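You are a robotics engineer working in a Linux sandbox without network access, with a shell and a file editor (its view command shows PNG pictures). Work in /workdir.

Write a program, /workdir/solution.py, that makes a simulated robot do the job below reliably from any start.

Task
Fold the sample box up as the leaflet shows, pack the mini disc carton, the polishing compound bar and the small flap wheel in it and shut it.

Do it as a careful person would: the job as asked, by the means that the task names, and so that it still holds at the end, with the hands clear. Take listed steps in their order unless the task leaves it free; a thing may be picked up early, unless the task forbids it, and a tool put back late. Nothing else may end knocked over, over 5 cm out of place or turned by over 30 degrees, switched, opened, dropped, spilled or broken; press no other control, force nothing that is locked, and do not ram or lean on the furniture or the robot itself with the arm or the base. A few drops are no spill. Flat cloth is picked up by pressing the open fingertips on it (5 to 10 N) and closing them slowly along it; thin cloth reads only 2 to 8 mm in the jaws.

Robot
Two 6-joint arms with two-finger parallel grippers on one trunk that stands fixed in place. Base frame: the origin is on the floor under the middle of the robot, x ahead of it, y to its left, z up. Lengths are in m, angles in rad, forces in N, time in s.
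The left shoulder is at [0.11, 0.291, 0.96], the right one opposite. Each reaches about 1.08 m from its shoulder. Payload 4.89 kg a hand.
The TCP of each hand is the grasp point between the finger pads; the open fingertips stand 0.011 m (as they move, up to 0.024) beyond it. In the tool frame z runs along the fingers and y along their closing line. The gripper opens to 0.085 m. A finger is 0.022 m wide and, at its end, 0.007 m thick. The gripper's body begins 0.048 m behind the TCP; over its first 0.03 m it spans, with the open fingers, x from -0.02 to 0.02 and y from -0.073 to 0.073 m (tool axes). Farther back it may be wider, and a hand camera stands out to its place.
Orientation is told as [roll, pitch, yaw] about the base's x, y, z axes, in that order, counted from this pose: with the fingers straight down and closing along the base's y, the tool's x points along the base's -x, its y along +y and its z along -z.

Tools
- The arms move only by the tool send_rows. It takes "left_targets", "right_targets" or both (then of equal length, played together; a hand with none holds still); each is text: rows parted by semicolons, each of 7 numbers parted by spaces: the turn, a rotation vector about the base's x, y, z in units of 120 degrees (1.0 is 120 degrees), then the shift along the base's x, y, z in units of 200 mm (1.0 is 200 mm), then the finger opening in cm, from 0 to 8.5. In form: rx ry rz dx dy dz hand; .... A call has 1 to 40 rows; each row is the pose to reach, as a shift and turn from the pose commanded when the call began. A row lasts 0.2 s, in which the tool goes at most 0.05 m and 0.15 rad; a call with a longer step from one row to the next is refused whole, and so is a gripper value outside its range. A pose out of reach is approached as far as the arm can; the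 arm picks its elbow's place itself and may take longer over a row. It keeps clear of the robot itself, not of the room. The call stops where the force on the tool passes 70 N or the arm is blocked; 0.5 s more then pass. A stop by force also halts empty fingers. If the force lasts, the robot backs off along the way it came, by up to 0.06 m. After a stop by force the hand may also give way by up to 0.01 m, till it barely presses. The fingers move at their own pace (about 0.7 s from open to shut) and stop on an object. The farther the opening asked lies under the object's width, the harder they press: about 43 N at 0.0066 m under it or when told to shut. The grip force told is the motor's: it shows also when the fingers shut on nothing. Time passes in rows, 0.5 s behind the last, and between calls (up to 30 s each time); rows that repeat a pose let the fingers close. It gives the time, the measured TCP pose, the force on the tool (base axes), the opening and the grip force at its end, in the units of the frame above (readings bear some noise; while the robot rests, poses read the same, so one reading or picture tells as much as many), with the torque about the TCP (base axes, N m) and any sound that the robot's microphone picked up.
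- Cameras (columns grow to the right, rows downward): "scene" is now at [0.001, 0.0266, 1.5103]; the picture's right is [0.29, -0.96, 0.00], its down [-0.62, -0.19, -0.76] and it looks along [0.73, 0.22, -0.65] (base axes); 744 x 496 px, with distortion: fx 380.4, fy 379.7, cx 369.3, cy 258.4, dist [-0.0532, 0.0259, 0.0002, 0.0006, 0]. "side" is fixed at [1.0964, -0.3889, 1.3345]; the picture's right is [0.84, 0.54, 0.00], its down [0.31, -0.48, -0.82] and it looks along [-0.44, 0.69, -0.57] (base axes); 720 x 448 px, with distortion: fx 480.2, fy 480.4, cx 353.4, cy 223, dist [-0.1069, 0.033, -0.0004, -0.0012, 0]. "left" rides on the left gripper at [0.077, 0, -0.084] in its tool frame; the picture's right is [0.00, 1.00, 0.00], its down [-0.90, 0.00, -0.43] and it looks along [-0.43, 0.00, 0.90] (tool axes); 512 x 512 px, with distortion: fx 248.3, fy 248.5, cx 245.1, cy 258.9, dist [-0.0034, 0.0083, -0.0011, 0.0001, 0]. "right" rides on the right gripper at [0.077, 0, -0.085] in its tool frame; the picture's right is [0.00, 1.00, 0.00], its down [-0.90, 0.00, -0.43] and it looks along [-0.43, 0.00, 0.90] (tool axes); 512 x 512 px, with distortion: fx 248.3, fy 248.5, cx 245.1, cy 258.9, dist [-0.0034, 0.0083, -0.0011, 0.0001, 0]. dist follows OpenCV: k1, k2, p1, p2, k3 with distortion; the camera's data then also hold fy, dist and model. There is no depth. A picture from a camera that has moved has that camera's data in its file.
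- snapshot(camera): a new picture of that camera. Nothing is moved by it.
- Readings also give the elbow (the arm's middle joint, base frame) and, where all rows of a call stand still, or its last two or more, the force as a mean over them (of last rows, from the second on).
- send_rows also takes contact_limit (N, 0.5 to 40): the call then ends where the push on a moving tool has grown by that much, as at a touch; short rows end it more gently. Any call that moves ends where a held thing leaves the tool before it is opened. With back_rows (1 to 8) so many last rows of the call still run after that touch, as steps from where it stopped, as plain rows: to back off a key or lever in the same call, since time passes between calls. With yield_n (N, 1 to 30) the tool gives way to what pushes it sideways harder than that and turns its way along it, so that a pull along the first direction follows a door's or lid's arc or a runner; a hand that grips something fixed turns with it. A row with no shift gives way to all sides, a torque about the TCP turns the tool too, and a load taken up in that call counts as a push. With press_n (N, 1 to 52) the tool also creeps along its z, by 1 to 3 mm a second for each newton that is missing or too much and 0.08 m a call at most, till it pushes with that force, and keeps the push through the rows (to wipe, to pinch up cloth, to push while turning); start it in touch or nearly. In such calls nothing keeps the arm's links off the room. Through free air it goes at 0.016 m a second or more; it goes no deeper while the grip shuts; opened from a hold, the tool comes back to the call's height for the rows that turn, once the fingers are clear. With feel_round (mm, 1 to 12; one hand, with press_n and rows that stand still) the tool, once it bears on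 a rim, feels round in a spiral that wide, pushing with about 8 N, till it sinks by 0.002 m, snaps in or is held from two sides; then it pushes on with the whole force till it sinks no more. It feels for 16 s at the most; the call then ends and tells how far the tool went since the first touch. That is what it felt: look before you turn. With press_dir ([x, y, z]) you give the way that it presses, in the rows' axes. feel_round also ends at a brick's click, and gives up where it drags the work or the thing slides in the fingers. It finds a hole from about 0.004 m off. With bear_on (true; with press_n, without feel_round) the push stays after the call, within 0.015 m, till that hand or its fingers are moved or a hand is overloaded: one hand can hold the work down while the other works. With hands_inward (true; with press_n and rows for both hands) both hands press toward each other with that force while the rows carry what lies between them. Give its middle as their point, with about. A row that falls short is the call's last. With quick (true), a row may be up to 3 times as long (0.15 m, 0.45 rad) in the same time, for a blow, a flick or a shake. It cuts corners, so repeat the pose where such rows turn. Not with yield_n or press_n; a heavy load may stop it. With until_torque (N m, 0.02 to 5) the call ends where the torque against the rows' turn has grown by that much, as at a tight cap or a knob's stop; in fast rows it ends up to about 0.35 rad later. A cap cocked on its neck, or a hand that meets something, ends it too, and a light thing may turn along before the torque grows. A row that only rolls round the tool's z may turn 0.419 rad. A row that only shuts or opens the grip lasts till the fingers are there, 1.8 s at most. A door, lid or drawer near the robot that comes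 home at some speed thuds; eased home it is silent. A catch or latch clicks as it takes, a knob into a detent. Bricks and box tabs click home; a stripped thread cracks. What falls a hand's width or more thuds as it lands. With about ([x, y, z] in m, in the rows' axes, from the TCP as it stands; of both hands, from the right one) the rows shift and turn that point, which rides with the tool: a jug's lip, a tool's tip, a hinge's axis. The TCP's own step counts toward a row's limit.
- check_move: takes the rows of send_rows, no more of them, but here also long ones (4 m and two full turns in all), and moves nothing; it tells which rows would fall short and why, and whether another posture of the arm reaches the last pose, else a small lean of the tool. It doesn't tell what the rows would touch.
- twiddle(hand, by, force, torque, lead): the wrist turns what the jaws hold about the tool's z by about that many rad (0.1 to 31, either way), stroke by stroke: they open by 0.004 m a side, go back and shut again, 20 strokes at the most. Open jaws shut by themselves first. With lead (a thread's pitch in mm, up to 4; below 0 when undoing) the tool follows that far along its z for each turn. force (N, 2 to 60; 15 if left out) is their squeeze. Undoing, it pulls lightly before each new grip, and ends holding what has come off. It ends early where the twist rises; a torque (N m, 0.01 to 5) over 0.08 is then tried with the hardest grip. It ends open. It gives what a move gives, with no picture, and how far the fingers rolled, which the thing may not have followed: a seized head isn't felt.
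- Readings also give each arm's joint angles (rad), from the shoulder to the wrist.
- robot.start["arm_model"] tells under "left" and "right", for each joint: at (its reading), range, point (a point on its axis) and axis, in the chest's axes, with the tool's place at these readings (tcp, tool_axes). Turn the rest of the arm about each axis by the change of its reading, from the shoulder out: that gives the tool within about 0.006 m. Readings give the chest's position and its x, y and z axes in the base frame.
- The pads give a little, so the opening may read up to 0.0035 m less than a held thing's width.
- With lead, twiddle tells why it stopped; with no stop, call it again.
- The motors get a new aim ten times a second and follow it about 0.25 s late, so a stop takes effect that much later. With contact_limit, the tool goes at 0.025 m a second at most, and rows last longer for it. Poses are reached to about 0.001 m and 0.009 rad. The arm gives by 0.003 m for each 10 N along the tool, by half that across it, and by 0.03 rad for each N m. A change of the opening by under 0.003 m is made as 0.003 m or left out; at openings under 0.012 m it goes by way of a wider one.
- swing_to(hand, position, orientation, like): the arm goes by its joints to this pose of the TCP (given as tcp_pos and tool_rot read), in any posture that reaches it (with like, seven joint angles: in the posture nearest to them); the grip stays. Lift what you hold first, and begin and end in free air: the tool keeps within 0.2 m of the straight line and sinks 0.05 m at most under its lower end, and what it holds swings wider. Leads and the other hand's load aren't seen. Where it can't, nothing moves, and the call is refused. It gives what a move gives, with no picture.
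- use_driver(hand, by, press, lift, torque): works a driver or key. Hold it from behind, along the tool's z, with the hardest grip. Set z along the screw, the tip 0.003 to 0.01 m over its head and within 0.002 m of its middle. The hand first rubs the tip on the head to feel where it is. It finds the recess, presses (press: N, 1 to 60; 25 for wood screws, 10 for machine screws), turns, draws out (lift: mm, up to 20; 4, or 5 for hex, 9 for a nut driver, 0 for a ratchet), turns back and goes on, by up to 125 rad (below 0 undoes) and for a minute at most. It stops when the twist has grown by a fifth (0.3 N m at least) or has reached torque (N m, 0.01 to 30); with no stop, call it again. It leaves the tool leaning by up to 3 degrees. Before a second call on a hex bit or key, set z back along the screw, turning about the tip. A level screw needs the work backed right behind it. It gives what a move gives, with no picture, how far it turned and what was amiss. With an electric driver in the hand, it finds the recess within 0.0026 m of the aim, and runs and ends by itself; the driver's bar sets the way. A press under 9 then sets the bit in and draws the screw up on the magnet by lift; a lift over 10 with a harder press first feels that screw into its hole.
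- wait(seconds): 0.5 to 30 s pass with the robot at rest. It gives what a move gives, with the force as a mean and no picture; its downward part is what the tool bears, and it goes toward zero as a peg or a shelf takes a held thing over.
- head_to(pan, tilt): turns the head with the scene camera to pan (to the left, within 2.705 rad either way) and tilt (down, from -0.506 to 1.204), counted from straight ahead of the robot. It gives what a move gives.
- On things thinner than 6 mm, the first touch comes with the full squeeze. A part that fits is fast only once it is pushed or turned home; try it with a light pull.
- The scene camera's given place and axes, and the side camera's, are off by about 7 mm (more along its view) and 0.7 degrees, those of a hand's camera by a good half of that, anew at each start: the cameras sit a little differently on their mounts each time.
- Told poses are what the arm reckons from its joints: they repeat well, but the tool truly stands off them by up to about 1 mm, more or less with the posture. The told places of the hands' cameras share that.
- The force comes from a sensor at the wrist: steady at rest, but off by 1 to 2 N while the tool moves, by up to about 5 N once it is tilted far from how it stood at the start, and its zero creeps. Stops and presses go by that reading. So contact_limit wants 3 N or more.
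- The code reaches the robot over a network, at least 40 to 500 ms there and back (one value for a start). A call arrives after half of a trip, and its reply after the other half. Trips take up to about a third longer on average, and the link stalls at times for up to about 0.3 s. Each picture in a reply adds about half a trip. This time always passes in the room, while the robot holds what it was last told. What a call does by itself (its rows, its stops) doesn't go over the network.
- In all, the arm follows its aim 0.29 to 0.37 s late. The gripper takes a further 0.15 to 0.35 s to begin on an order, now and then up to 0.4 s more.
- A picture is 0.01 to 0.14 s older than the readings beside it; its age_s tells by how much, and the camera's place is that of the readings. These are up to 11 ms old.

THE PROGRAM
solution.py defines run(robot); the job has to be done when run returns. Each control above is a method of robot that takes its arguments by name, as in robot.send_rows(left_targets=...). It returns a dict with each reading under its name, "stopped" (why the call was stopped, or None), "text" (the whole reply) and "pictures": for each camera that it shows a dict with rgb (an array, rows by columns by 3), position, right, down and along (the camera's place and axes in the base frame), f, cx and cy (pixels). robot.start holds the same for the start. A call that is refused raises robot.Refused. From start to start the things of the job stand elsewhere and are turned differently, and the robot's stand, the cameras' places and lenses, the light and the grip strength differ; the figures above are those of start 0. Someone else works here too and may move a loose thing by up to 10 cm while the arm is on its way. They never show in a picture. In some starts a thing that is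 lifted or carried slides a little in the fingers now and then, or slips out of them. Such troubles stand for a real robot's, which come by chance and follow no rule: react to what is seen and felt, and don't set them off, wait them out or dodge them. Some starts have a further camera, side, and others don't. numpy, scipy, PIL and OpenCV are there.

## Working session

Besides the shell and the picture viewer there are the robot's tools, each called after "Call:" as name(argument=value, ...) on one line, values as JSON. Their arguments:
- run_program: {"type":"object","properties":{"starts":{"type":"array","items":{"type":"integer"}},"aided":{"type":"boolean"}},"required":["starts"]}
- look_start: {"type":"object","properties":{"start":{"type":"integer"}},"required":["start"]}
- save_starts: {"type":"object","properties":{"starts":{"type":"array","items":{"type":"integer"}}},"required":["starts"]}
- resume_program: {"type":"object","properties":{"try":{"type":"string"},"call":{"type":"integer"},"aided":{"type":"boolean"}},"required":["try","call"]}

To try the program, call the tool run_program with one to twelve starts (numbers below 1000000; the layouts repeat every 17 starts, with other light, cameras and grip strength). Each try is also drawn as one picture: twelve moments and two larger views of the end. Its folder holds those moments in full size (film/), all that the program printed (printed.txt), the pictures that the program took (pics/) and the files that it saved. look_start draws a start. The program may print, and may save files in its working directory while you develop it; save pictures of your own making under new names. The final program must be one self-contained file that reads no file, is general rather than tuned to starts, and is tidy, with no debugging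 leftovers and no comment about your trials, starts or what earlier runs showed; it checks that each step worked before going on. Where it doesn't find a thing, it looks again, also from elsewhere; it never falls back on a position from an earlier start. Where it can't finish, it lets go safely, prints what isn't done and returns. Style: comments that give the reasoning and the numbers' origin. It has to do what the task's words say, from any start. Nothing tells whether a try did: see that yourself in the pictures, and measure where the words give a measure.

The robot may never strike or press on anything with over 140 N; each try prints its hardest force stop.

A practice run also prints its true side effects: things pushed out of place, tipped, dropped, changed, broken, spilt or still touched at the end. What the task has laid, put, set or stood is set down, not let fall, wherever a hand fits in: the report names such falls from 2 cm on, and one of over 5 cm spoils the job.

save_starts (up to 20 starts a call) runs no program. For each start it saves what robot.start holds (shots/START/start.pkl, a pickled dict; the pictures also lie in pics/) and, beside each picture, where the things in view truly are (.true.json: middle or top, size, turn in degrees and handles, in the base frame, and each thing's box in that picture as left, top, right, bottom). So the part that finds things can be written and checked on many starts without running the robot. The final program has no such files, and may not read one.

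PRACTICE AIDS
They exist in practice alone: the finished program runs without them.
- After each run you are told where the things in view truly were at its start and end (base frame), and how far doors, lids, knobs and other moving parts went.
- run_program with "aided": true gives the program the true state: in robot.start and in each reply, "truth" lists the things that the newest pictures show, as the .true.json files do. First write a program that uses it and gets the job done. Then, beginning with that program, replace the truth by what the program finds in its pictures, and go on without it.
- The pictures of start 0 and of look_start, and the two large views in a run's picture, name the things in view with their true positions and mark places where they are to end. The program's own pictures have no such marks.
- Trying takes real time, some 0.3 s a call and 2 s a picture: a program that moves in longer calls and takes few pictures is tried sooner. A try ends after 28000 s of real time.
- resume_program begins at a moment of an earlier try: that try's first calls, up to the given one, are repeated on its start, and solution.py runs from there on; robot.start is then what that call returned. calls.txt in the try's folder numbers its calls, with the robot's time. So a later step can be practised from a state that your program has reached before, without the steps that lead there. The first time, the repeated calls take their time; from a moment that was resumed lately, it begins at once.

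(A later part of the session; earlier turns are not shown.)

Call:
run_program(starts=[10,19,4,5,8,9,11,12,30,14,15,16], aided=true)

```text
start 10: the program ran to its end; ended at 893 s after 403 calls; force stops 0; side effects: none; picture: runs/061_start10/film.png
truly, at the start (base frame, m): sample box middle [0.725, 0.404, 0.741], turned 65.0 degrees; mini disc carton middle [0.892, 0.201, 0.75], turned -40.0 degrees; sample box inside top [0.723, 0.404, 0.743], turned 65.0 degrees; polishing compound bar middle [0.863, 0.104, 0.75], turned -27.0 degrees; small flap wheel middle [0.972, 0.11, 0.75], turned -68.0 degrees; sample box lid middle [0.525, 0.495, 0.741], turned to -0.0 degrees (shut 90.0, open 0.0); sample box back wall middle [0.622, 0.45, 0.741], turned to -0.0 degrees (shut 90.0, open 0.0); sample box left lid wing middle [0.478, 0.399, 0.741], turned to 0.0 degrees (shut 90.0, open 0.0); sample box left back ear middle [0.574, 0.344, 0.741], turned to 0.0 degrees (shut 90.0, open 0.0); sample box right lid wing middle [0.566, 0.593, 0.741], turned to 0.0 degrees (shut 90.0, open 0.0); sample box lid flap middle [0.432, 0.537, 0.741], turned to 0.0 degrees (shut 90.0, open 0.0); sample box right back ear middle [0.672, 0.556, 0.741], turned to 0.0 degrees (shut 90.0, open 0.0); sample box left side middle [0.676, 0.297, 0.741], turned to 0.0 degrees (shut 90.0, open 0.0); sample box right side middle [0.773, 0.51, 0.741], turned to 0.0 degrees (shut 90.0, open 0.0); sample box front wall middle [0.827, 0.357, 0.741], turned to -0.0 degrees (shut 90.0, open 0.0); sample box left front ear middle [0.778, 0.25, 0.741], turned to -0.0 degrees (shut 90.0, open 0.0)
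truly, at the end (base frame, m): sample box middle [0.594, 0.39, 0.741], turned 45.0 degrees; mini disc carton middle [0.631, 0.396, 0.753], turned 46.0 degrees; sample box inside top [0.593, 0.391, 0.743], turned 45.0 degrees; polishing compound bar middle [0.561, 0.42, 0.753], turned 44.0 degrees; small flap wheel middle [0.584, 0.349, 0.753], turned -9.0 degrees; sample box right back ear middle [0.58, 0.493, 0.767], turned to 89.5 degrees (shut 90.0, open 0.0); sample box back wall middle [0.532, 0.452, 0.767], turned to 87.7 degrees (shut 90.0, open 0.0); sample box left back ear middle [0.49, 0.405, 0.767], turned to 89.6 degrees (shut 90.0, open 0.0)
truly, parts that move: sample box lid turns from 90 (shut) to 0 (open) degrees: -0 at the start, -0.8 to 94.4 on the way, 94.4 at the end; sample box back wall turns from 90 (shut) to 0 (open) degrees: -0 at the start, -0.2 to 90.5 on the way, 87.7 at the end; sample box left lid wing turns from 90 (shut) to 0 (open) degrees: 0 at the start, -0.2 to 159.2 on the way, 94.6 at the end; sample box left back ear turns from 90 (shut) to 0 (open) degrees: 0 at the start, -70.4 to 153 on the way, 89.6 at the end; sample box right lid wing turns from 90 (shut) to 0 (open) degrees: 0 at the start, 0 to 167.9 on the way, 100 at the end; sample box lid flap turns from 90 (shut) to 0 (open) degrees: 0 at the start, 0 to 115.8 on the way, 85.3 at the end; sample box right back ear turns from 90 (shut) to 0 (open) degrees: 0 at the start, -69.8 to 149.5 on the way, 89.5 at the end; sample box left side turns from 90 (shut) to 0 (open) degrees: 0 at the start, -0.7 to 158.4 on the way, 90.4 at the end
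The box is folded, packed and shut.

start 19: the program ran to its end; ended at 928 s after 376 calls; force stops 0; side effects: none; picture: runs/061_start19/film.png
truly, at the start (base frame, m): sample box middle [0.799, -0.124, 0.741], turned -3.0 degrees; mini disc carton middle [0.687, -0.404, 0.75], turned 67.0 degrees; sample box inside top [0.799, -0.122, 0.743], turned -3.0 degrees; polishing compound bar middle [0.938, -0.541, 0.75], turned -49.0 degrees; small flap wheel middle [0.899, -0.42, 0.75], turned 55.0 degrees; sample box left lid wing middle [0.704, 0.104, 0.741], turned to 0.0 degrees (shut 90.0, open 0.0); sample box left back ear middle [0.688, -0.006, 0.741], turned to 0.0 degrees (shut 90.0, open 0.0); sample box lid middle [0.81, 0.095, 0.741], turned to 0.0 degrees (shut 90.0, open 0.0); sample box back wall middle [0.805, -0.012, 0.741], turned to -0.0 degrees (shut 90.0, open 0.0); sample box left side middle [0.682, -0.118, 0.741], turned to 0.0 degrees (shut 90.0, open 0.0); sample box lid flap middle [0.815, 0.198, 0.741], turned to 0.0 degrees (shut 90.0, open 0.0); sample box right lid wing middle [0.917, 0.093, 0.741], turned to 0.0 degrees (shut 90.0, open 0.0); sample box right back ear middle [0.922, -0.018, 0.741], turned to 0.0 degrees (shut 90.0, open 0.0); sample box left front ear middle [0.677, -0.23, 0.741], turned to -0.0 degrees (shut 90.0, open 0.0); sample box right side middle [0.916, -0.13, 0.741], turned to 0.0 degrees (shut 90.0, open 0.0); sample box front wall middle [0.793, -0.236, 0.741], turned to -0.0 degrees (shut 90.0, open 0.0)
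truly, at the end (base frame, m): sample box middle [0.656, 0.112, 0.741], turned 1.0 degrees; mini disc carton middle [0.693, 0.093, 0.753], turned 92.0 degrees; sample box inside top [0.656, 0.114, 0.743], turned 1.0 degrees; polishing compound bar middle [0.656, 0.16, 0.753], turned 1.0 degrees; small flap wheel middle [0.624, 0.092, 0.753], turned 72.0 degrees; sample box left back ear middle [0.592, 0.194, 0.767], turned to 89.8 degrees (shut 90.0, open 0.0); sample box back wall middle [0.654, 0.199, 0.767], turned to 87.7 degrees (shut 90.0, open 0.0); sample box right back ear middle [0.717, 0.197, 0.767], turned to 89.5 degrees (shut 90.0, open 0.0); sample box left lid wing middle [0.572, 0.114, 0.77], turned to 98.3 degrees (shut 90.0, open 0.0); sample box left side middle [0.565, 0.11, 0.767], turned to 90.4 degrees (shut 90.0, open 0.0); sample box lid middle [0.656, 0.119, 0.789], turned to 94.4 degrees (shut 90.0, open 0.0)
truly, parts that move: sample box left lid wing turns from 90 (shut) to 0 (open) degrees: 0 at the start, 0 to 165.2 on the way, 98.3 at the end; sample box left back ear turns from 90 (shut) to 0 (open) degrees: 0 at the start, -71.3 to 153.3 on the way, 89.8 at the end; sample box lid turns from 90 (shut) to 0 (open) degrees: 0 at the start, -0.8 to 94.4 on the way, 94.4 at the end; sample box back wall turns from 90 (shut) to 0 (open) degrees: -0 at the start, -0.2 to 90.5 on the way, 87.7 at the end; sample box left side turns from 90 (shut) to 0 (open) degrees: 0 at the start, -0.6 to 158.6 on the way, 90.4 at the end; sample box lid flap turns from 90 (shut) to 0 (open) degrees: 0 at the start, 0 to 113.3 on the way, 85.4 at the end; sample box right lid wing turns from 90 (shut) to 0 (open) degrees: 0 at the start, 0 to 165.7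 on the way, 98.8 at the end; sample box right back ear turns from 90 (shut) to 0 (open) degrees: 0 at the start, -62.6 to 149.8 on the way, 89.5 at the end
The box is folded, packed and shut.

start 4: the program ran to its end; ended at 1061 s after 414 calls; force stops 0; side effects: none; picture: runs/061_start4/film.png
truly, at the start (base frame, m): sample box middle [0.817, -0.115, 0.741], turned 14.0 degrees; mini disc carton middle [0.731, -0.478, 0.75], turned -128.0 degrees; sample box inside top [0.817, -0.113, 0.743], turned 14.0 degrees; polishing compound bar middle [0.805, -0.389, 0.75], turned -166.0 degrees; small flap wheel middle [1.003, -0.396, 0.75], turned -159.0 degrees; sample box left lid wing middle [0.661, 0.076, 0.741], turned to 0.0 degrees (shut 90.0, open 0.0); sample box left back ear middle [0.677, -0.034, 0.741], turned to 0.0 degrees (shut 90.0, open 0.0); sample box lid middle [0.765, 0.098, 0.741], turned to 0.0 degrees (shut 90.0, open 0.0); sample box lid flap middle [0.741, 0.197, 0.741], turned to 0.0 degrees (shut 90.0, open 0.0); sample box back wall middle [0.791, -0.006, 0.741], turned to -0.0 degrees (shut 90.0, open 0.0); sample box left side middle [0.703, -0.143, 0.741], turned to 0.0 degrees (shut 90.0, open 0.0); sample box left front ear middle [0.73, -0.252, 0.741], turned to -0.0 degrees (shut 90.0, open 0.0)
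truly, at the end (base frame, m): sample box middle [0.657, 0.111, 0.741], turned 2.0 degrees; mini disc carton middle [0.693, 0.093, 0.753], turned -90.0 degrees; sample box inside top [0.657, 0.113, 0.743], turned 2.0 degrees; polishing compound bar middle [0.657, 0.159, 0.753], turned -179.0 degrees; small flap wheel middle [0.626, 0.091, 0.753], turned -156.0 degrees; sample box left back ear middle [0.592, 0.193, 0.767], turned to 89.5 degrees (shut 90.0, open 0.0); sample box back wall middle [0.655, 0.199, 0.767], turned to 87.7 degrees (shut 90.0, open 0.0); sample box right back ear middle [0.718, 0.196, 0.767], turned to 89.5 degrees (shut 90.0, open 0.0); sample box left lid wing middle [0.573, 0.113, 0.77], turned to 96.7 degrees (shut 90.0, open 0.0); sample box left side middle [0.566, 0.109, 0.767], turned to 90.3 degrees (shut 90.0, open 0.0); sample box lid middle [0.657, 0.118, 0.789], turned to 94.5 degrees (shut 90.0, open 0.0)
truly, parts that move: sample box left lid wing turns from 90 (shut) to 0 (open) degrees: 0 at the start, -0.6 to 162.5 on the way, 96.7 at the end; sample box left back ear turns from 90 (shut) to 0 (open) degrees: 0 at the start, -68 to 152.8 on the way, 89.5 at the end; sample box lid turns from 90 (shut) to 0 (open) degrees: 0 at the start, -0.8 to 94.5 on the way, 94.5 at the end; sample box lid flap turns from 90 (shut) to 0 (open) degrees: 0 at the start, 0 to 116.3 on the way, 85.3 at the end; sample box back wall turns from 90 (shut) to 0 (open) degrees: -0 at the start, -0.2 to 90.5 on the way, 87.7 at the end; sample box left side turns from 90 (shut) to 0 (open) degrees: 0 at the start, -1.8 to 157.6 on the way, 90.3 at the end; sample box left front ear turns from 90 (shut) to 0 (open) degrees: -0 at the start, -68.1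 to 148.9 on the way, 89.6 at the end; sample box inner wall turns from 90 (shut) to 0 (open) degrees: -0 at the start, -0 to 107.9 on the way, 88.9 at the end
The box is folded, packed and shut.

start 5: the program ran to its end; ended at 961 s after 379 calls; force stops 0; side effects: none; picture: runs/061_start5/film.png
truly, at the start (base frame, m): sample box middle [0.817, -0.074, 0.741], turned 2.0 degrees; mini disc carton middle [0.985, -0.351, 0.75], turned -86.0 degrees; sample box inside top [0.817, -0.072, 0.743], turned 2.0 degrees; polishing compound bar middle [0.725, -0.438, 0.75], turned 174.0 degrees; small flap wheel middle [0.859, -0.43, 0.75], turned -11.0 degrees; sample box left lid wing middle [0.704, 0.146, 0.741], turned to 0.0 degrees (shut 90.0, open 0.0); sample box left back ear middle [0.697, 0.034, 0.741], turned to 0.0 degrees (shut 90.0, open 0.0); sample box lid middle [0.811, 0.145, 0.741], turned to 0.0 degrees (shut 90.0, open 0.0); sample box lid flap middle [0.808, 0.248, 0.741], turned to 0.0 degrees (shut 90.0, open 0.0); sample box back wall middle [0.814, 0.038, 0.741], turned to -0.0 degrees (shut 90.0, open 0.0); sample box left side middle [0.7, -0.077, 0.741], turned to 0.0 degrees (shut 90.0, open 0.0); sample box right lid wing middle [0.918, 0.151, 0.741], turned to 0.0 degrees (shut 90.0, open 0.0); sample box right back ear middle [0.931, 0.041, 0.741], turned to 0.0 degrees (shut 90.0, open 0.0); sample box left front ear middle [0.703, -0.19, 0.741], turned to -0.0 degrees (shut 90.0, open 0.0); sample box inner wall middle [0.822, -0.244, 0.741], turned to -0.0 degrees (shut 90.0, open 0.0); sample box wall top middle [0.821, -0.215, 0.741], turned to -0.0 degrees (shut 90.0, open 0.0)
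truly, at the end (base frame, m): sample box middle [0.722, 0.134, 0.741], turned 1.0 degrees; mini disc carton middle [0.756, 0.115, 0.753], turned -88.0 degrees; sample box inside top [0.722, 0.136, 0.743], turned 1.0 degrees; polishing compound bar middle [0.72, 0.181, 0.753], turned -179.0 degrees; small flap wheel middle [0.69, 0.115, 0.753], turned 5.0 degrees; sample box left back ear middle [0.658, 0.216, 0.767], turned to 90.5 degrees (shut 90.0, open 0.0); sample box back wall middle [0.72, 0.222, 0.767], turned to 87.7 degrees (shut 90.0, open 0.0); sample box left lid wing middle [0.638, 0.137, 0.77], turned to 96.7 degrees (shut 90.0, open 0.0); sample box left side middle [0.631, 0.132, 0.767], turned to 90.4 degrees (shut 90.0, open 0.0); sample box right back ear middle [0.783, 0.219, 0.767], turned to 89.5 degrees (shut 90.0, open 0.0); sample box lid middle [0.722, 0.141, 0.79], turned to 94.0 degrees (shut 90.0, open 0.0)
truly, parts that move: sample box left lid wing turns from 90 (shut) to 0 (open) degrees: 0 at the start, 0 to 162.5 on the way, 96.7 at the end; sample box left back ear turns from 90 (shut) to 0 (open) degrees: 0 at the start, -70.5 to 155.3 on the way, 90.5 at the end; sample box lid turns from 90 (shut) to 0 (open) degrees: 0 at the start, -1 to 94 on the way, 94 at the end; sample box lid flap turns from 90 (shut) to 0 (open) degrees: 0 at the start, 0 to 116.8 on the way, 85.8 at the end; sample box back wall turns from 90 (shut) to 0 (open) degrees: -0 at the start, -0.2 to 90.5 on the way, 87.7 at the end; sample box left side turns from 90 (shut) to 0 (open) degrees: 0 at the start, -0.1 to 158.4 on the way, 90.4 at the end; sample box right lid wing turns from 90 (shut) to 0 (open) degrees: 0 at the start, 0 to 166.6 on the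 way, 99.3 at the end; sample box right back ear turns from 90 (shut) to 0 (open) degrees: 0 at the start, -63.8 to 147.7 on the way, 89.5 at the end
The box is folded, packed and shut.

start 8: the program ran to its end; ended at 969 s after 421 calls; force stops 0; side effects: none; picture: runs/061_start8/film.png
truly, at the start (base frame, m): sample box middle [0.786, -0.099, 0.741], turned 8.0 degrees; mini disc carton middle [0.713, -0.395, 0.75], turned 125.0 degrees; sample box inside top [0.786, -0.097, 0.743], turned 8.0 degrees; polishing compound bar middle [0.821, -0.387, 0.75], turned 156.0 degrees; small flap wheel middle [0.727, -0.491, 0.75], turned -90.0 degrees; sample box left lid wing middle [0.651, 0.108, 0.741], turned to 0.0 degrees (shut 90.0, open 0.0); sample box left back ear middle [0.656, -0.003, 0.741], turned to 0.0 degrees (shut 90.0, open 0.0); sample box left front ear middle [0.685, -0.225, 0.741], turned to -0.0 degrees (shut 90.0, open 0.0); sample box lid middle [0.758, 0.119, 0.741], turned to 0.0 degrees (shut 90.0, open 0.0); sample box lid flap middle [0.744, 0.22, 0.741], turned to 0.0 degrees (shut 90.0, open 0.0); sample box back wall middle [0.772, 0.013, 0.741], turned to -0.0 degrees (shut 90.0, open 0.0); sample box left side middle [0.67, -0.114, 0.741], turned to 0.0 degrees (shut 90.0, open 0.0); sample box inner wall middle [0.809, -0.267, 0.741], turned to -0.0 degrees (shut 90.0, open 0.0); sample box wall top middle [0.805, -0.239, 0.741], turned to -0.0 degrees (shut 90.0, open 0.0); sample box front wall middle [0.801, -0.21, 0.741], turned to -0.0 degrees (shut 90.0, open 0.0)
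truly, at the end (base frame, m): sample box middle [0.641, 0.119, 0.741], turned 2.0 degrees; mini disc carton middle [0.675, 0.101, 0.753], turned 94.0 degrees; sample box inside top [0.641, 0.12, 0.743], turned 2.0 degrees; polishing compound bar middle [0.638, 0.166, 0.753], turned -178.0 degrees; small flap wheel middle [0.61, 0.099, 0.753], turned -73.0 degrees; sample box left back ear middle [0.575, 0.2, 0.767], turned to 89.5 degrees (shut 90.0, open 0.0); sample box back wall middle [0.638, 0.206, 0.767], turned to 87.7 degrees (shut 90.0, open 0.0); sample box right back ear middle [0.701, 0.204, 0.767], turned to 89.5 degrees (shut 90.0, open 0.0); sample box left lid wing middle [0.556, 0.12, 0.77], turned to 97.4 degrees (shut 90.0, open 0.0); sample box left side middle [0.55, 0.116, 0.767], turned to 90.4 degrees (shut 90.0, open 0.0); sample box lid middle [0.641, 0.126, 0.789], turned to 94.5 degrees (shut 90.0, open 0.0)
truly, parts that move: sample box left lid wing turns from 90 (shut) to 0 (open) degrees: 0 at the start, -0.1 to 163.7 on the way, 97.4 at the end; sample box left back ear turns from 90 (shut) to 0 (open) degrees: 0 at the start, -71.9 to 152.2 on the way, 89.5 at the end; sample box left front ear turns from 90 (shut) to 0 (open) degrees: -0 at the start, -71.9 to 148.2 on the way, 89.6 at the end; sample box lid turns from 90 (shut) to 0 (open) degrees: 0 at the start, -0.9 to 94.5 on the way, 94.5 at the end; sample box lid flap turns from 90 (shut) to 0 (open) degrees: 0 at the start, 0 to 117.2 on the way, 85.2 at the end; sample box back wall turns from 90 (shut) to 0 (open) degrees: -0 at the start, -0.2 to 90.5 on the way, 87.7 at the end; sample box left side turns from 90 (shut) to 0 (open) degrees: 0 at the start, -1 to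 158.8 on the way, 90.4 at the end; sample box inner wall turns from 90 (shut) to 0 (open) degrees: -0 at the start, -0 to 109.1 on the way, 89.5 at the end
The box is folded, packed and shut.

start 9: the program ran to its end; ended at 830 s after 379 calls; force stops 0; side effects: none; picture: runs/061_start9/film.png
truly, at the start (base frame, m): sample box middle [0.844, -0.119, 0.741], turned 22.0 degrees; mini disc carton middle [0.66, -0.266, 0.75], turned -167.0 degrees; sample box inside top [0.844, -0.117, 0.743], turned 22.0 degrees; polishing compound bar middle [0.864, -0.418, 0.75], turned 94.0 degrees; small flap wheel middle [0.953, -0.348, 0.75], turned -108.0 degrees; sample box left lid wing middle [0.661, 0.047, 0.741], turned to 0.0 degrees (shut 90.0, open 0.0); sample box lid flap middle [0.722, 0.179, 0.741], turned to 0.0 degrees (shut 90.0, open 0.0); sample box lid middle [0.761, 0.084, 0.741], turned to 0.0 degrees (shut 90.0, open 0.0); sample box left back ear middle [0.694, -0.06, 0.741], turned to 0.0 degrees (shut 90.0, open 0.0); sample box left front ear middle [0.779, -0.267, 0.741], turned to -0.0 degrees (shut 90.0, open 0.0); sample box left side middle [0.736, -0.163, 0.741], turned to 0.0 degrees (shut 90.0, open 0.0); sample box back wall middle [0.802, -0.015, 0.741], turned to -0.0 degrees (shut 90.0, open 0.0)
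truly, at the end (base frame, m): sample box middle [0.664, 0.109, 0.741], turned 2.0 degrees; mini disc carton middle [0.699, 0.091, 0.753], turned -180.0 degrees; sample box inside top [0.664, 0.111, 0.743], turned 2.0 degrees; polishing compound bar middle [0.661, 0.156, 0.753], turned -178.0 degrees; small flap wheel middle [0.631, 0.089, 0.753], turned -107.0 degrees; sample box left back ear middle [0.599, 0.191, 0.767], turned to 89.5 degrees (shut 90.0, open 0.0); sample box back wall middle [0.661, 0.197, 0.767], turned to 87.7 degrees (shut 90.0, open 0.0); sample box right back ear middle [0.724, 0.194, 0.767], turned to 89.5 degrees (shut 90.0, open 0.0); sample box left lid wing middle [0.579, 0.111, 0.769], turned to 96.3 degrees (shut 90.0, open 0.0); sample box left side middle [0.572, 0.107, 0.767], turned to 90.3 degrees (shut 90.0, open 0.0); sample box lid middle [0.664, 0.116, 0.789], turned to 94.6 degrees (shut 90.0, open 0.0)
truly, parts that move: sample box left lid wing turns from 90 (shut) to 0 (open) degrees: 0 at the start, -0.2 to 162.6 on the way, 96.3 at the end; sample box lid flap turns from 90 (shut) to 0 (open) degrees: 0 at the start, 0 to 113.9 on the way, 85.1 at the end; sample box lid turns from 90 (shut) to 0 (open) degrees: 0 at the start, -1 to 94.6 on the way, 94.6 at the end; sample box left back ear turns from 90 (shut) to 0 (open) degrees: 0 at the start, -71.6 to 154.6 on the way, 89.5 at the end; sample box left front ear turns from 90 (shut) to 0 (open) degrees: -0 at the start, -71.6 to 148.4 on the way, 89.6 at the end; sample box left side turns from 90 (shut) to 0 (open) degrees: 0 at the start, -0.3 to 158.7 on the way, 90.3 at the end; sample box back wall turns from 90 (shut) to 0 (open) degrees: -0 at the start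, -0.1 to 90.5 on the way, 87.7 at the end; sample box inner wall turns from 90 (shut) to 0 (open) degrees: -0 at the start, -0 to 108.7 on the way, 89.6 at the end
The box is folded, packed and shut.

start 11: the program ran to its end; ended at 788 s after 366 calls; force stops 0; side effects: none; picture: runs/061_start11/film.png
truly, at the start (base frame, m): sample box middle [0.785, -0.042, 0.741], turned 1.0 degrees; mini disc carton middle [0.779, -0.468, 0.75], turned 100.0 degrees; sample box inside top [0.785, -0.04, 0.743], turned 1.0 degrees; polishing compound bar middle [0.858, -0.397, 0.75], turned 72.0 degrees; small flap wheel middle [0.706, -0.32, 0.75], turned 67.0 degrees; sample box left back ear middle [0.666, 0.068, 0.741], turned to 0.0 degrees (shut 90.0, open 0.0); sample box left side middle [0.667, -0.044, 0.741], turned to 0.0 degrees (shut 90.0, open 0.0); sample box left lid wing middle [0.674, 0.179, 0.741], turned to 0.0 degrees (shut 90.0, open 0.0); sample box back wall middle [0.783, 0.07, 0.741], turned to -0.0 degrees (shut 90.0, open 0.0); sample box left front ear middle [0.669, -0.156, 0.741], turned to -0.0 degrees (shut 90.0, open 0.0); sample box lid middle [0.781, 0.177, 0.741], turned to 0.0 degrees (shut 90.0, open 0.0); sample box lid flap middle [0.78, 0.28, 0.741], turned to 0.0 degrees (shut 90.0, open 0.0); sample box front wall middle [0.786, -0.154, 0.741], turned to -0.0 degrees (shut 90.0, open 0.0)
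truly, at the end (base frame, m): sample box middle [0.67, 0.13, 0.741], turned 1.0 degrees; mini disc carton middle [0.705, 0.113, 0.753], turned 91.0 degrees; sample box inside top [0.67, 0.132, 0.743], turned 1.0 degrees; polishing compound bar middle [0.674, 0.18, 0.753], turned 1.0 degrees; small flap wheel middle [0.64, 0.114, 0.753], turned 68.0 degrees; sample box left back ear middle [0.606, 0.211, 0.767], turned to 91.3 degrees (shut 90.0, open 0.0); sample box back wall middle [0.669, 0.218, 0.767], turned to 87.8 degrees (shut 90.0, open 0.0); sample box left lid wing middle [0.586, 0.133, 0.77], turned to 96.8 degrees (shut 90.0, open 0.0); sample box left side middle [0.579, 0.128, 0.767], turned to 90.4 degrees (shut 90.0, open 0.0); sample box right back ear middle [0.731, 0.215, 0.767], turned to 89.5 degrees (shut 90.0, open 0.0); sample box lid middle [0.67, 0.137, 0.79], turned to 94.2 degrees (shut 90.0, open 0.0)
truly, parts that move: sample box left back ear turns from 90 (shut) to 0 (open) degrees: 0 at the start, -68.1 to 155.2 on the way, 91.3 at the end; sample box left side turns from 90 (shut) to 0 (open) degrees: 0 at the start, 0 to 157.7 on the way, 90.4 at the end; sample box left lid wing turns from 90 (shut) to 0 (open) degrees: 0 at the start, 0 to 163 on the way, 96.8 at the end; sample box back wall turns from 90 (shut) to 0 (open) degrees: -0 at the start, -0.3 to 90.5 on the way, 87.8 at the end; sample box left front ear turns from 90 (shut) to 0 (open) degrees: -0 at the start, -68.1 to 150.4 on the way, 89.6 at the end; sample box lid turns from 90 (shut) to 0 (open) degrees: 0 at the start, -0.7 to 94.2 on the way, 94.2 at the end; sample box lid flap turns from 90 (shut) to 0 (open) degrees: 0 at the start, 0 to 116 on the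 way, 85.6 at the end; sample box front wall turns from 90 (shut) to 0 (open) degrees: -0 at the start, -0.1 to 90.9 on the way, 89.4 at the end
The box is folded, packed and shut.

start 12: the program ran to its end; ended at 782 s after 350 calls; force stops 0; side effects: none; picture: runs/061_start12/film.png
truly, at the start (base frame, m): sample box middle [0.736, -0.026, 0.741], turned -11.0 degrees; mini disc carton middle [0.799, -0.477, 0.75], turned 70.0 degrees; sample box inside top [0.736, -0.024, 0.743], turned -11.0 degrees; polishing compound bar middle [1.038, -0.343, 0.75], turned -12.0 degrees; small flap wheel middle [0.824, -0.355, 0.75], turned -35.0 degrees; sample box left back ear middle [0.642, 0.106, 0.741], turned to 0.0 degrees (shut 90.0, open 0.0); sample box left lid wing middle [0.673, 0.213, 0.741], turned to 0.0 degrees (shut 90.0, open 0.0); sample box left side middle [0.621, -0.004, 0.741], turned to 0.0 degrees (shut 90.0, open 0.0); sample box back wall middle [0.757, 0.084, 0.741], turned to -0.0 degrees (shut 90.0, open 0.0); sample box lid middle [0.777, 0.189, 0.741], turned to 0.0 degrees (shut 90.0, open 0.0); sample box left front ear middle [0.6, -0.114, 0.741], turned to -0.0 degrees (shut 90.0, open 0.0); sample box lid flap middle [0.796, 0.29, 0.741], turned to 0.0 degrees (shut 90.0, open 0.0); sample box right back ear middle [0.872, 0.062, 0.741], turned to 0.0 degrees (shut 90.0, open 0.0); sample box right lid wing middle [0.883, 0.173, 0.741], turned to 0.0 degrees (shut 90.0, open 0.0); sample box front wall middle [0.714, -0.136, 0.741], turned to -0.0 degrees (shut 90.0, open 0.0); sample box right side middle [0.851, -0.048, 0.741], turned to 0.0 degrees (shut 90.0, open 0.0)
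truly, at the end (base frame, m): sample box middle [0.677, 0.119, 0.741], turned -1.0 degrees; mini disc carton middle [0.709, 0.101, 0.753], turned 89.0 degrees; sample box inside top [0.677, 0.121, 0.743], turned -1.0 degrees; polishing compound bar middle [0.681, 0.168, 0.753], turned -2.0 degrees; small flap wheel middle [0.645, 0.103, 0.753], turned -37.0 degrees; sample box left back ear middle [0.616, 0.203, 0.767], turned to 90.6 degrees (shut 90.0, open 0.0); sample box back wall middle [0.679, 0.206, 0.767], turned to 87.8 degrees (shut 90.0, open 0.0); sample box left lid wing middle [0.593, 0.125, 0.77], turned to 96.5 degrees (shut 90.0, open 0.0); sample box left side middle [0.586, 0.121, 0.767], turned to 90.1 degrees (shut 90.0, open 0.0); sample box right back ear middle [0.742, 0.201, 0.767], turned to 89.5 degrees (shut 90.0, open 0.0); sample box lid middle [0.677, 0.126, 0.79], turned to 94.2 degrees (shut 90.0, open 0.0)
truly, parts that move: sample box left back ear turns from 90 (shut) to 0 (open) degrees: 0 at the start, -68.5 to 155.1 on the way, 90.6 at the end; sample box left lid wing turns from 90 (shut) to 0 (open) degrees: 0 at the start, 0 to 162.4 on the way, 96.5 at the end; sample box left side turns from 90 (shut) to 0 (open) degrees: 0 at the start, -0.9 to 157.8 on the way, 90.1 at the end; sample box back wall turns from 90 (shut) to 0 (open) degrees: -0 at the start, -0.1 to 90.5 on the way, 87.8 at the end; sample box lid turns from 90 (shut) to 0 (open) degrees: 0 at the start, -0.8 to 94.2 on the way, 94.2 at the end; sample box left front ear turns from 90 (shut) to 0 (open) degrees: -0 at the start, -68.6 to 149.8 on the way, 89.6 at the end; sample box lid flap turns from 90 (shut) to 0 (open) degrees: 0 at the start, 0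 to 117.5 on the way, 85.5 at the end; sample box right back ear turns from 90 (shut) to 0 (open) degrees: 0 at the start, -66.9 to 148.1 on the way, 89.5 at the end
The box is folded, packed and shut.

start 30: the program ran to its end; ended at 836 s after 366 calls; force stops 0; side effects: none; picture: runs/061_start30/film.png
truly, at the start (base frame, m): sample box middle [0.73, -0.069, 0.741], turned -3.0 degrees; mini disc carton middle [0.683, -0.404, 0.75], turned 58.0 degrees; sample box inside top [0.73, -0.067, 0.743], turned -3.0 degrees; polishing compound bar middle [0.845, -0.463, 0.75], turned -105.0 degrees; small flap wheel middle [0.89, -0.325, 0.75], turned -159.0 degrees; sample box left back ear middle [0.619, 0.048, 0.741], turned to 0.0 degrees (shut 90.0, open 0.0); sample box left lid wing middle [0.635, 0.159, 0.741], turned to 0.0 degrees (shut 90.0, open 0.0); sample box back wall middle [0.736, 0.043, 0.741], turned to -0.0 degrees (shut 90.0, open 0.0); sample box lid middle [0.741, 0.15, 0.741], turned to 0.0 degrees (shut 90.0, open 0.0); sample box left side middle [0.613, -0.063, 0.741], turned to 0.0 degrees (shut 90.0, open 0.0); sample box lid flap middle [0.747, 0.252, 0.741], turned to 0.0 degrees (shut 90.0, open 0.0); sample box right back ear middle [0.853, 0.037, 0.741], turned to 0.0 degrees (shut 90.0, open 0.0); sample box right lid wing middle [0.848, 0.148, 0.741], turned to 0.0 degrees (shut 90.0, open 0.0); sample box right side middle [0.847, -0.075, 0.741], turned to 0.0 degrees (shut 90.0, open 0.0); sample box left front ear middle [0.608, -0.176, 0.741], turned to -0.0 degrees (shut 90.0, open 0.0); sample box front wall middle [0.725, -0.181, 0.741], turned to -0.0 degrees (shut 90.0, open 0.0)
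truly, at the end (base frame, m): sample box middle [0.669, 0.129, 0.741], turned 1.0 degrees; mini disc carton middle [0.703, 0.11, 0.753], turned 90.0 degrees; sample box inside top [0.669, 0.131, 0.743], turned 1.0 degrees; polishing compound bar middle [0.674, 0.175, 0.753], turned -180.0 degrees; small flap wheel middle [0.637, 0.109, 0.753], turned -158.0 degrees; sample box left back ear middle [0.605, 0.211, 0.767], turned to 90.5 degrees (shut 90.0, open 0.0); sample box back wall middle [0.668, 0.216, 0.767], turned to 87.7 degrees (shut 90.0, open 0.0); sample box left lid wing middle [0.584, 0.132, 0.77], turned to 96.0 degrees (shut 90.0, open 0.0); sample box left side middle [0.578, 0.128, 0.767], turned to 90.5 degrees (shut 90.0, open 0.0); sample box right back ear middle [0.731, 0.213, 0.767], turned to 89.5 degrees (shut 90.0, open 0.0); sample box lid middle [0.669, 0.136, 0.789], turned to 94.4 degrees (shut 90.0, open 0.0)
truly, parts that move: sample box left back ear turns from 90 (shut) to 0 (open) degrees: 0 at the start, -70.3 to 154.7 on the way, 90.5 at the end; sample box left lid wing turns from 90 (shut) to 0 (open) degrees: 0 at the start, 0 to 161.4 on the way, 96 at the end; sample box back wall turns from 90 (shut) to 0 (open) degrees: -0 at the start, -0.3 to 90.5 on the way, 87.7 at the end; sample box lid turns from 90 (shut) to 0 (open) degrees: 0 at the start, -1.1 to 94.4 on the way, 94.4 at the end; sample box left side turns from 90 (shut) to 0 (open) degrees: 0 at the start, -0.3 to 158.3 on the way, 90.5 at the end; sample box lid flap turns from 90 (shut) to 0 (open) degrees: 0 at the start, 0 to 115.7 on the way, 85.4 at the end; sample box right back ear turns from 90 (shut) to 0 (open) degrees: 0 at the start, -67.1 to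 149.4 on the way, 89.5 at the end; sample box right lid wing turns from 90 (shut) to 0 (open) degrees: 0 at the start, 0 to 166.7 on the way, 99.3 at the end
The box is folded, packed and shut.

start 14: the program ran to its end; ended at 903 s after 372 calls; force stops 0; side effects: none; picture: runs/061_start14/film.png
truly, at the start (base frame, m): sample box middle [0.743, -0.094, 0.741], turned -6.0 degrees; mini disc carton middle [0.648, -0.413, 0.75], turned -91.0 degrees; sample box inside top [0.743, -0.093, 0.743], turned -6.0 degrees; polishing compound bar middle [0.825, -0.395, 0.75], turned -96.0 degrees; small flap wheel middle [0.915, -0.504, 0.75], turned 154.0 degrees; sample box left back ear middle [0.639, 0.03, 0.741], turned to 0.0 degrees (shut 90.0, open 0.0); sample box left side middle [0.626, -0.081, 0.741], turned to 0.0 degrees (shut 90.0, open 0.0); sample box back wall middle [0.755, 0.017, 0.741], turned to -0.0 degrees (shut 90.0, open 0.0); sample box left lid wing middle [0.661, 0.139, 0.741], turned to 0.0 degrees (shut 90.0, open 0.0); sample box lid middle [0.767, 0.124, 0.741], turned to 0.0 degrees (shut 90.0, open 0.0); sample box left front ear middle [0.614, -0.193, 0.741], turned to -0.0 degrees (shut 90.0, open 0.0); sample box right back ear middle [0.871, 0.004, 0.741], turned to 0.0 degrees (shut 90.0, open 0.0); sample box front wall middle [0.73, -0.206, 0.741], turned to -0.0 degrees (shut 90.0, open 0.0); sample box right side middle [0.859, -0.107, 0.741], turned to 0.0 degrees (shut 90.0, open 0.0); sample box lid flap middle [0.779, 0.226, 0.741], turned to 0.0 degrees (shut 90.0, open 0.0); sample box right lid wing middle [0.874, 0.115, 0.741], turned to 0.0 degrees (shut 90.0, open 0.0)
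truly, at the end (base frame, m): sample box middle [0.655, 0.127, 0.741], turned 0.0 degrees; mini disc carton middle [0.689, 0.109, 0.753], turned -88.0 degrees; sample box inside top [0.655, 0.128, 0.743], turned 0.0 degrees; polishing compound bar middle [0.657, 0.175, 0.753], turned 1.0 degrees; small flap wheel middle [0.623, 0.11, 0.753], turned 170.0 degrees; sample box left back ear middle [0.591, 0.209, 0.767], turned to 90.3 degrees (shut 90.0, open 0.0); sample box back wall middle [0.654, 0.214, 0.767], turned to 87.7 degrees (shut 90.0, open 0.0); sample box left lid wing middle [0.569, 0.13, 0.77], turned to 94.7 degrees (shut 90.0, open 0.0); sample box left side middle [0.563, 0.126, 0.767], turned to 90.2 degrees (shut 90.0, open 0.0); sample box right back ear middle [0.717, 0.211, 0.767], turned to 89.5 degrees (shut 90.0, open 0.0); sample box lid middle [0.655, 0.134, 0.79], turned to 93.9 degrees (shut 90.0, open 0.0)
truly, parts that move: sample box left back ear turns from 90 (shut) to 0 (open) degrees: 0 at the start, -69.5 to 154.8 on the way, 90.3 at the end; sample box left side turns from 90 (shut) to 0 (open) degrees: 0 at the start, -2.2 to 158.1 on the way, 90.2 at the end; sample box back wall turns from 90 (shut) to 0 (open) degrees: -0 at the start, -0.2 to 90.5 on the way, 87.7 at the end; sample box left lid wing turns from 90 (shut) to 0 (open) degrees: 0 at the start, 0 to 159.2 on the way, 94.7 at the end; sample box lid turns from 90 (shut) to 0 (open) degrees: 0 at the start, -1 to 93.9 on the way, 93.9 at the end; sample box left front ear turns from 90 (shut) to 0 (open) degrees: -0 at the start, -69.6 to 147.4 on the way, 89.6 at the end; sample box right back ear turns from 90 (shut) to 0 (open) degrees: 0 at the start, -65.7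 to 149.6 on the way, 89.5 at the end; sample box front wall turns from 90 (shut) to 0 (open) degrees: -0 at the start, -0.2 to 90.6 on the way, 89.4 at the end
The box is folded, packed and shut.

start 15: the program ran to its end; ended at 983 s after 395 calls; force stops 0; side effects: none; picture: runs/061_start15/film.png
truly, at the start (base frame, m): sample box middle [0.742, -0.119, 0.741], turned 9.0 degrees; mini disc carton middle [0.712, -0.376, 0.75], turned -90.0 degrees; sample box inside top [0.742, -0.118, 0.743], turned 9.0 degrees; polishing compound bar middle [0.843, -0.519, 0.75], turned 49.0 degrees; small flap wheel middle [0.921, -0.402, 0.75], turned -90.0 degrees; sample box left lid wing middle [0.603, 0.084, 0.741], turned to 0.0 degrees (shut 90.0, open 0.0); sample box left back ear middle [0.61, -0.027, 0.741], turned to 0.0 degrees (shut 90.0, open 0.0); sample box lid middle [0.709, 0.097, 0.741], turned to 0.0 degrees (shut 90.0, open 0.0); sample box back wall middle [0.725, -0.008, 0.741], turned to -0.0 degrees (shut 90.0, open 0.0); sample box left side middle [0.626, -0.137, 0.741], turned to 0.0 degrees (shut 90.0, open 0.0); sample box left front ear middle [0.644, -0.248, 0.741], turned to -0.0 degrees (shut 90.0, open 0.0); sample box lid flap middle [0.693, 0.199, 0.741], turned to 0.0 degrees (shut 90.0, open 0.0); sample box inner wall middle [0.768, -0.287, 0.741], turned to -0.0 degrees (shut 90.0, open 0.0); sample box right lid wing middle [0.814, 0.117, 0.741], turned to 0.0 degrees (shut 90.0, open 0.0); sample box wall top middle [0.764, -0.259, 0.741], turned to -0.0 degrees (shut 90.0, open 0.0); sample box right back ear middle [0.841, 0.009, 0.741], turned to 0.0 degrees (shut 90.0, open 0.0)
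truly, at the end (base frame, m): sample box middle [0.665, 0.131, 0.741], turned 0.0 degrees; mini disc carton middle [0.7, 0.114, 0.753], turned -90.0 degrees; sample box inside top [0.665, 0.133, 0.743], turned 0.0 degrees; polishing compound bar middle [0.665, 0.18, 0.753], turned 0.0 degrees; small flap wheel middle [0.632, 0.113, 0.753], turned -74.0 degrees; sample box left back ear middle [0.602, 0.214, 0.767], turned to 89.7 degrees (shut 90.0, open 0.0); sample box back wall middle [0.664, 0.219, 0.767], turned to 87.7 degrees (shut 90.0, open 0.0); sample box left lid wing middle [0.58, 0.135, 0.769], turned to 97.4 degrees (shut 90.0, open 0.0); sample box left side middle [0.574, 0.131, 0.767], turned to 90.4 degrees (shut 90.0, open 0.0); sample box right back ear middle [0.727, 0.215, 0.767], turned to 89.5 degrees (shut 90.0, open 0.0); sample box lid middle [0.665, 0.138, 0.789], turned to 94.6 degrees (shut 90.0, open 0.0)
truly, parts that move: sample box left lid wing turns from 90 (shut) to 0 (open) degrees: 0 at the start, 0 to 163.7 on the way, 97.4 at the end; sample box left back ear turns from 90 (shut) to 0 (open) degrees: 0 at the start, -69.4 to 152.7 on the way, 89.7 at the end; sample box lid turns from 90 (shut) to 0 (open) degrees: 0 at the start, -0.8 to 94.6 on the way, 94.6 at the end; sample box back wall turns from 90 (shut) to 0 (open) degrees: -0 at the start, -0.1 to 90.5 on the way, 87.7 at the end; sample box left side turns from 90 (shut) to 0 (open) degrees: 0 at the start, -1.9 to 158.1 on the way, 90.4 at the end; sample box left front ear turns from 90 (shut) to 0 (open) degrees: -0 at the start, -69.5 to 148.9 on the way, 89.6 at the end; sample box lid flap turns from 90 (shut) to 0 (open) degrees: 0 at the start, 0 to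 116 on the way, 85.2 at the end; sample box inner wall turns from 90 (shut) to 0 (open) degrees: -0 at the start, -0 to 107.6 on the way, 89.6 at the end
The box is folded, packed and shut.

start 16: the program ran to its end; ended at 881 s after 392 calls; force stops 0; side effects: none; picture: runs/061_start16/film.png
truly, at the start (base frame, m): sample box middle [0.792, -0.056, 0.741], turned 21.0 degrees; mini disc carton middle [0.724, -0.377, 0.75], turned -113.0 degrees; sample box inside top [0.792, -0.055, 0.743], turned 21.0 degrees; polishing compound bar middle [0.89, -0.517, 0.75], turned -56.0 degrees; small flap wheel middle [0.974, -0.397, 0.75], turned 26.0 degrees; sample box left lid wing middle [0.611, 0.112, 0.741], turned to 0.0 degrees (shut 90.0, open 0.0); sample box left back ear middle [0.642, 0.005, 0.741], turned to 0.0 degrees (shut 90.0, open 0.0); sample box lid middle [0.712, 0.148, 0.741], turned to -0.0 degrees (shut 90.0, open 0.0); sample box lid flap middle [0.674, 0.243, 0.741], turned to 0.0 degrees (shut 90.0, open 0.0); sample box back wall middle [0.751, 0.048, 0.741], turned to -0.0 degrees (shut 90.0, open 0.0); sample box left side middle [0.683, -0.099, 0.741], turned to 0.0 degrees (shut 90.0, open 0.0); sample box right lid wing middle [0.81, 0.19, 0.741], turned to 0.0 degrees (shut 90.0, open 0.0); sample box right back ear middle [0.86, 0.09, 0.741], turned to 0.0 degrees (shut 90.0, open 0.0); sample box left front ear middle [0.724, -0.204, 0.741], turned to -0.0 degrees (shut 90.0, open 0.0)
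truly, at the end (base frame, m): sample box middle [0.699, 0.136, 0.741], turned 2.0 degrees; mini disc carton middle [0.733, 0.116, 0.753], turned -87.0 degrees; sample box inside top [0.699, 0.137, 0.743], turned 2.0 degrees; polishing compound bar middle [0.7, 0.183, 0.753], turned 2.0 degrees; small flap wheel middle [0.668, 0.116, 0.753], turned 28.0 degrees; sample box left back ear middle [0.634, 0.217, 0.767], turned to 89.8 degrees (shut 90.0, open 0.0); sample box back wall middle [0.696, 0.223, 0.767], turned to 87.7 degrees (shut 90.0, open 0.0); sample box left lid wing middle [0.614, 0.137, 0.769], turned to 95.8 degrees (shut 90.0, open 0.0); sample box left side middle [0.608, 0.132, 0.767], turned to 90.3 degrees (shut 90.0, open 0.0); sample box right back ear middle [0.759, 0.221, 0.767], turned to 89.5 degrees (shut 90.0, open 0.0); sample box lid middle [0.699, 0.143, 0.789], turned to 94.6 degrees (shut 90.0, open 0.0)
truly, parts that move: sample box left lid wing turns from 90 (shut) to 0 (open) degrees: 0 at the start, -0.4 to 161.2 on the way, 95.8 at the end; sample box left back ear turns from 90 (shut) to 0 (open) degrees: 0 at the start, -69.2 to 153.8 on the way, 89.8 at the end; sample box lid turns from 90 (shut) to 0 (open) degrees: -0 at the start, -0.8 to 94.6 on the way, 94.6 at the end; sample box lid flap turns from 90 (shut) to 0 (open) degrees: 0 at the start, 0 to 115.2 on the way, 85.2 at the end; sample box back wall turns from 90 (shut) to 0 (open) degrees: -0 at the start, -0.2 to 90.5 on the way, 87.7 at the end; sample box left side turns from 90 (shut) to 0 (open) degrees: 0 at the start, -1.9 to 158 on the way, 90.3 at the end; sample box right lid wing turns from 90 (shut) to 0 (open) degrees: 0 at the start, 0 to 166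 on the way, 98.8 at the end; sample box right back ear turns from 90 (shut) to 0 (open) degrees: 0 at the start, -67.7 to 147.5 on the way, 89.5 at the end
The box is folded, packed and shut.
```

```bash
cd /workdir; mkdir -p keep; cp -r src keep/src_061; cp final.py keep/final_061.py
for d in runs/061_*; do echo "--- ${d#runs/}: $(grep -cE ' drag ' $d/log.txt) drags; $(grep -E 'measure' $d/log.txt | sed -E 's/.*measure (left|right) //; s/ -45 ->/ ->/; s/ err.*//; s/[a-z ]+-> //' | tr -s ' \n' ' ')"; grep -E "STOP|SHORT|heard|rake|cpu|Trace|pick.*-> +w" $d/log.txt | sed -E 's/err \[[^]]*\] [-0-9.]+ y[-0-9.]+ \|//; s/ w \[.*\] gf \[.*\]//' | cut -c1-90 | tr '\n' ';' | tr -s ' '; echo; done; ls v | head -50
```

```text
--- 061_start10: 4 drags; 91.5 93 90 87 3 10.5 12 90 88.5 54 88.5 93 99 69 
#219 496s heard: click, click;
--- 061_start11: 3 drags; 91.5 91.5 87 88.5 91.5 90 55.5 88.5 96 97.5 67.5 
#186 418s heard: click, click;
--- 061_start12: 2 drags; 91.5 91.5 87 87 91.5 90 54 88.5 96 99 67.5 
#54 114s SHORT right hand out of reach, appro row 9 (row 9: the arm would meet the other a;#186 432s heard: click, click;
--- 061_start14: 3 drags; 93 91.5 88.5 87 91.5 87 54 88.5 93 99 67.5 
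#183 465s heard: click, click;
--- 061_start15: 5 drags; 93 91.5 88.5 88.5 90 87 54 88.5 96 96 67.5 
#211 542s heard: click, click;
--- 061_start16: 5 drags; 91.5 91.5 87 88.5 90 87 54 88.5 94.5 97.5 67.5 
#212 489s heard: click, click;
--- 061_start19: 3 drags; 93 90 90 90 90 87 54 88.5 97.5 97.5 66 
#191 489s heard: click, click;
--- 061_start30: 3 drags; 93 91.5 88.5 88.5 90 87 54 88.5 94.5 99 67.5 

--- 061_start4: 5 drags; 93 91.5 88.5 90 90 87 54 88.5 96 97.5 67.5 #307 812s STOP stopped in row 2 (right hand): the held thing left the tool; the commanded pose is now the measured one 
#212 566s heard: click, click;#307 812s STOP stopped in row 2 (right hand): the held thing left the tool; the commanded ;
--- 061_start5: 4 drags; 93 90 87 88.5 91.5 87 54 88.5 96 97.5 67.5 
#199 519s heard: click, click;
--- 061_start8: 7 drags; 93 91.5 90 90 90 87 54 88.5 96 99 69 
#215 512s heard: click, click;
--- 061_start9: 4 drags; 93 91.5 88.5 90 90 87 52.5 88.5 96 96 66 
#199 455s heard: click, click;
a.png
b.png
d1.txt
d2.txt
m.png
o1.txt
o2.txt
```

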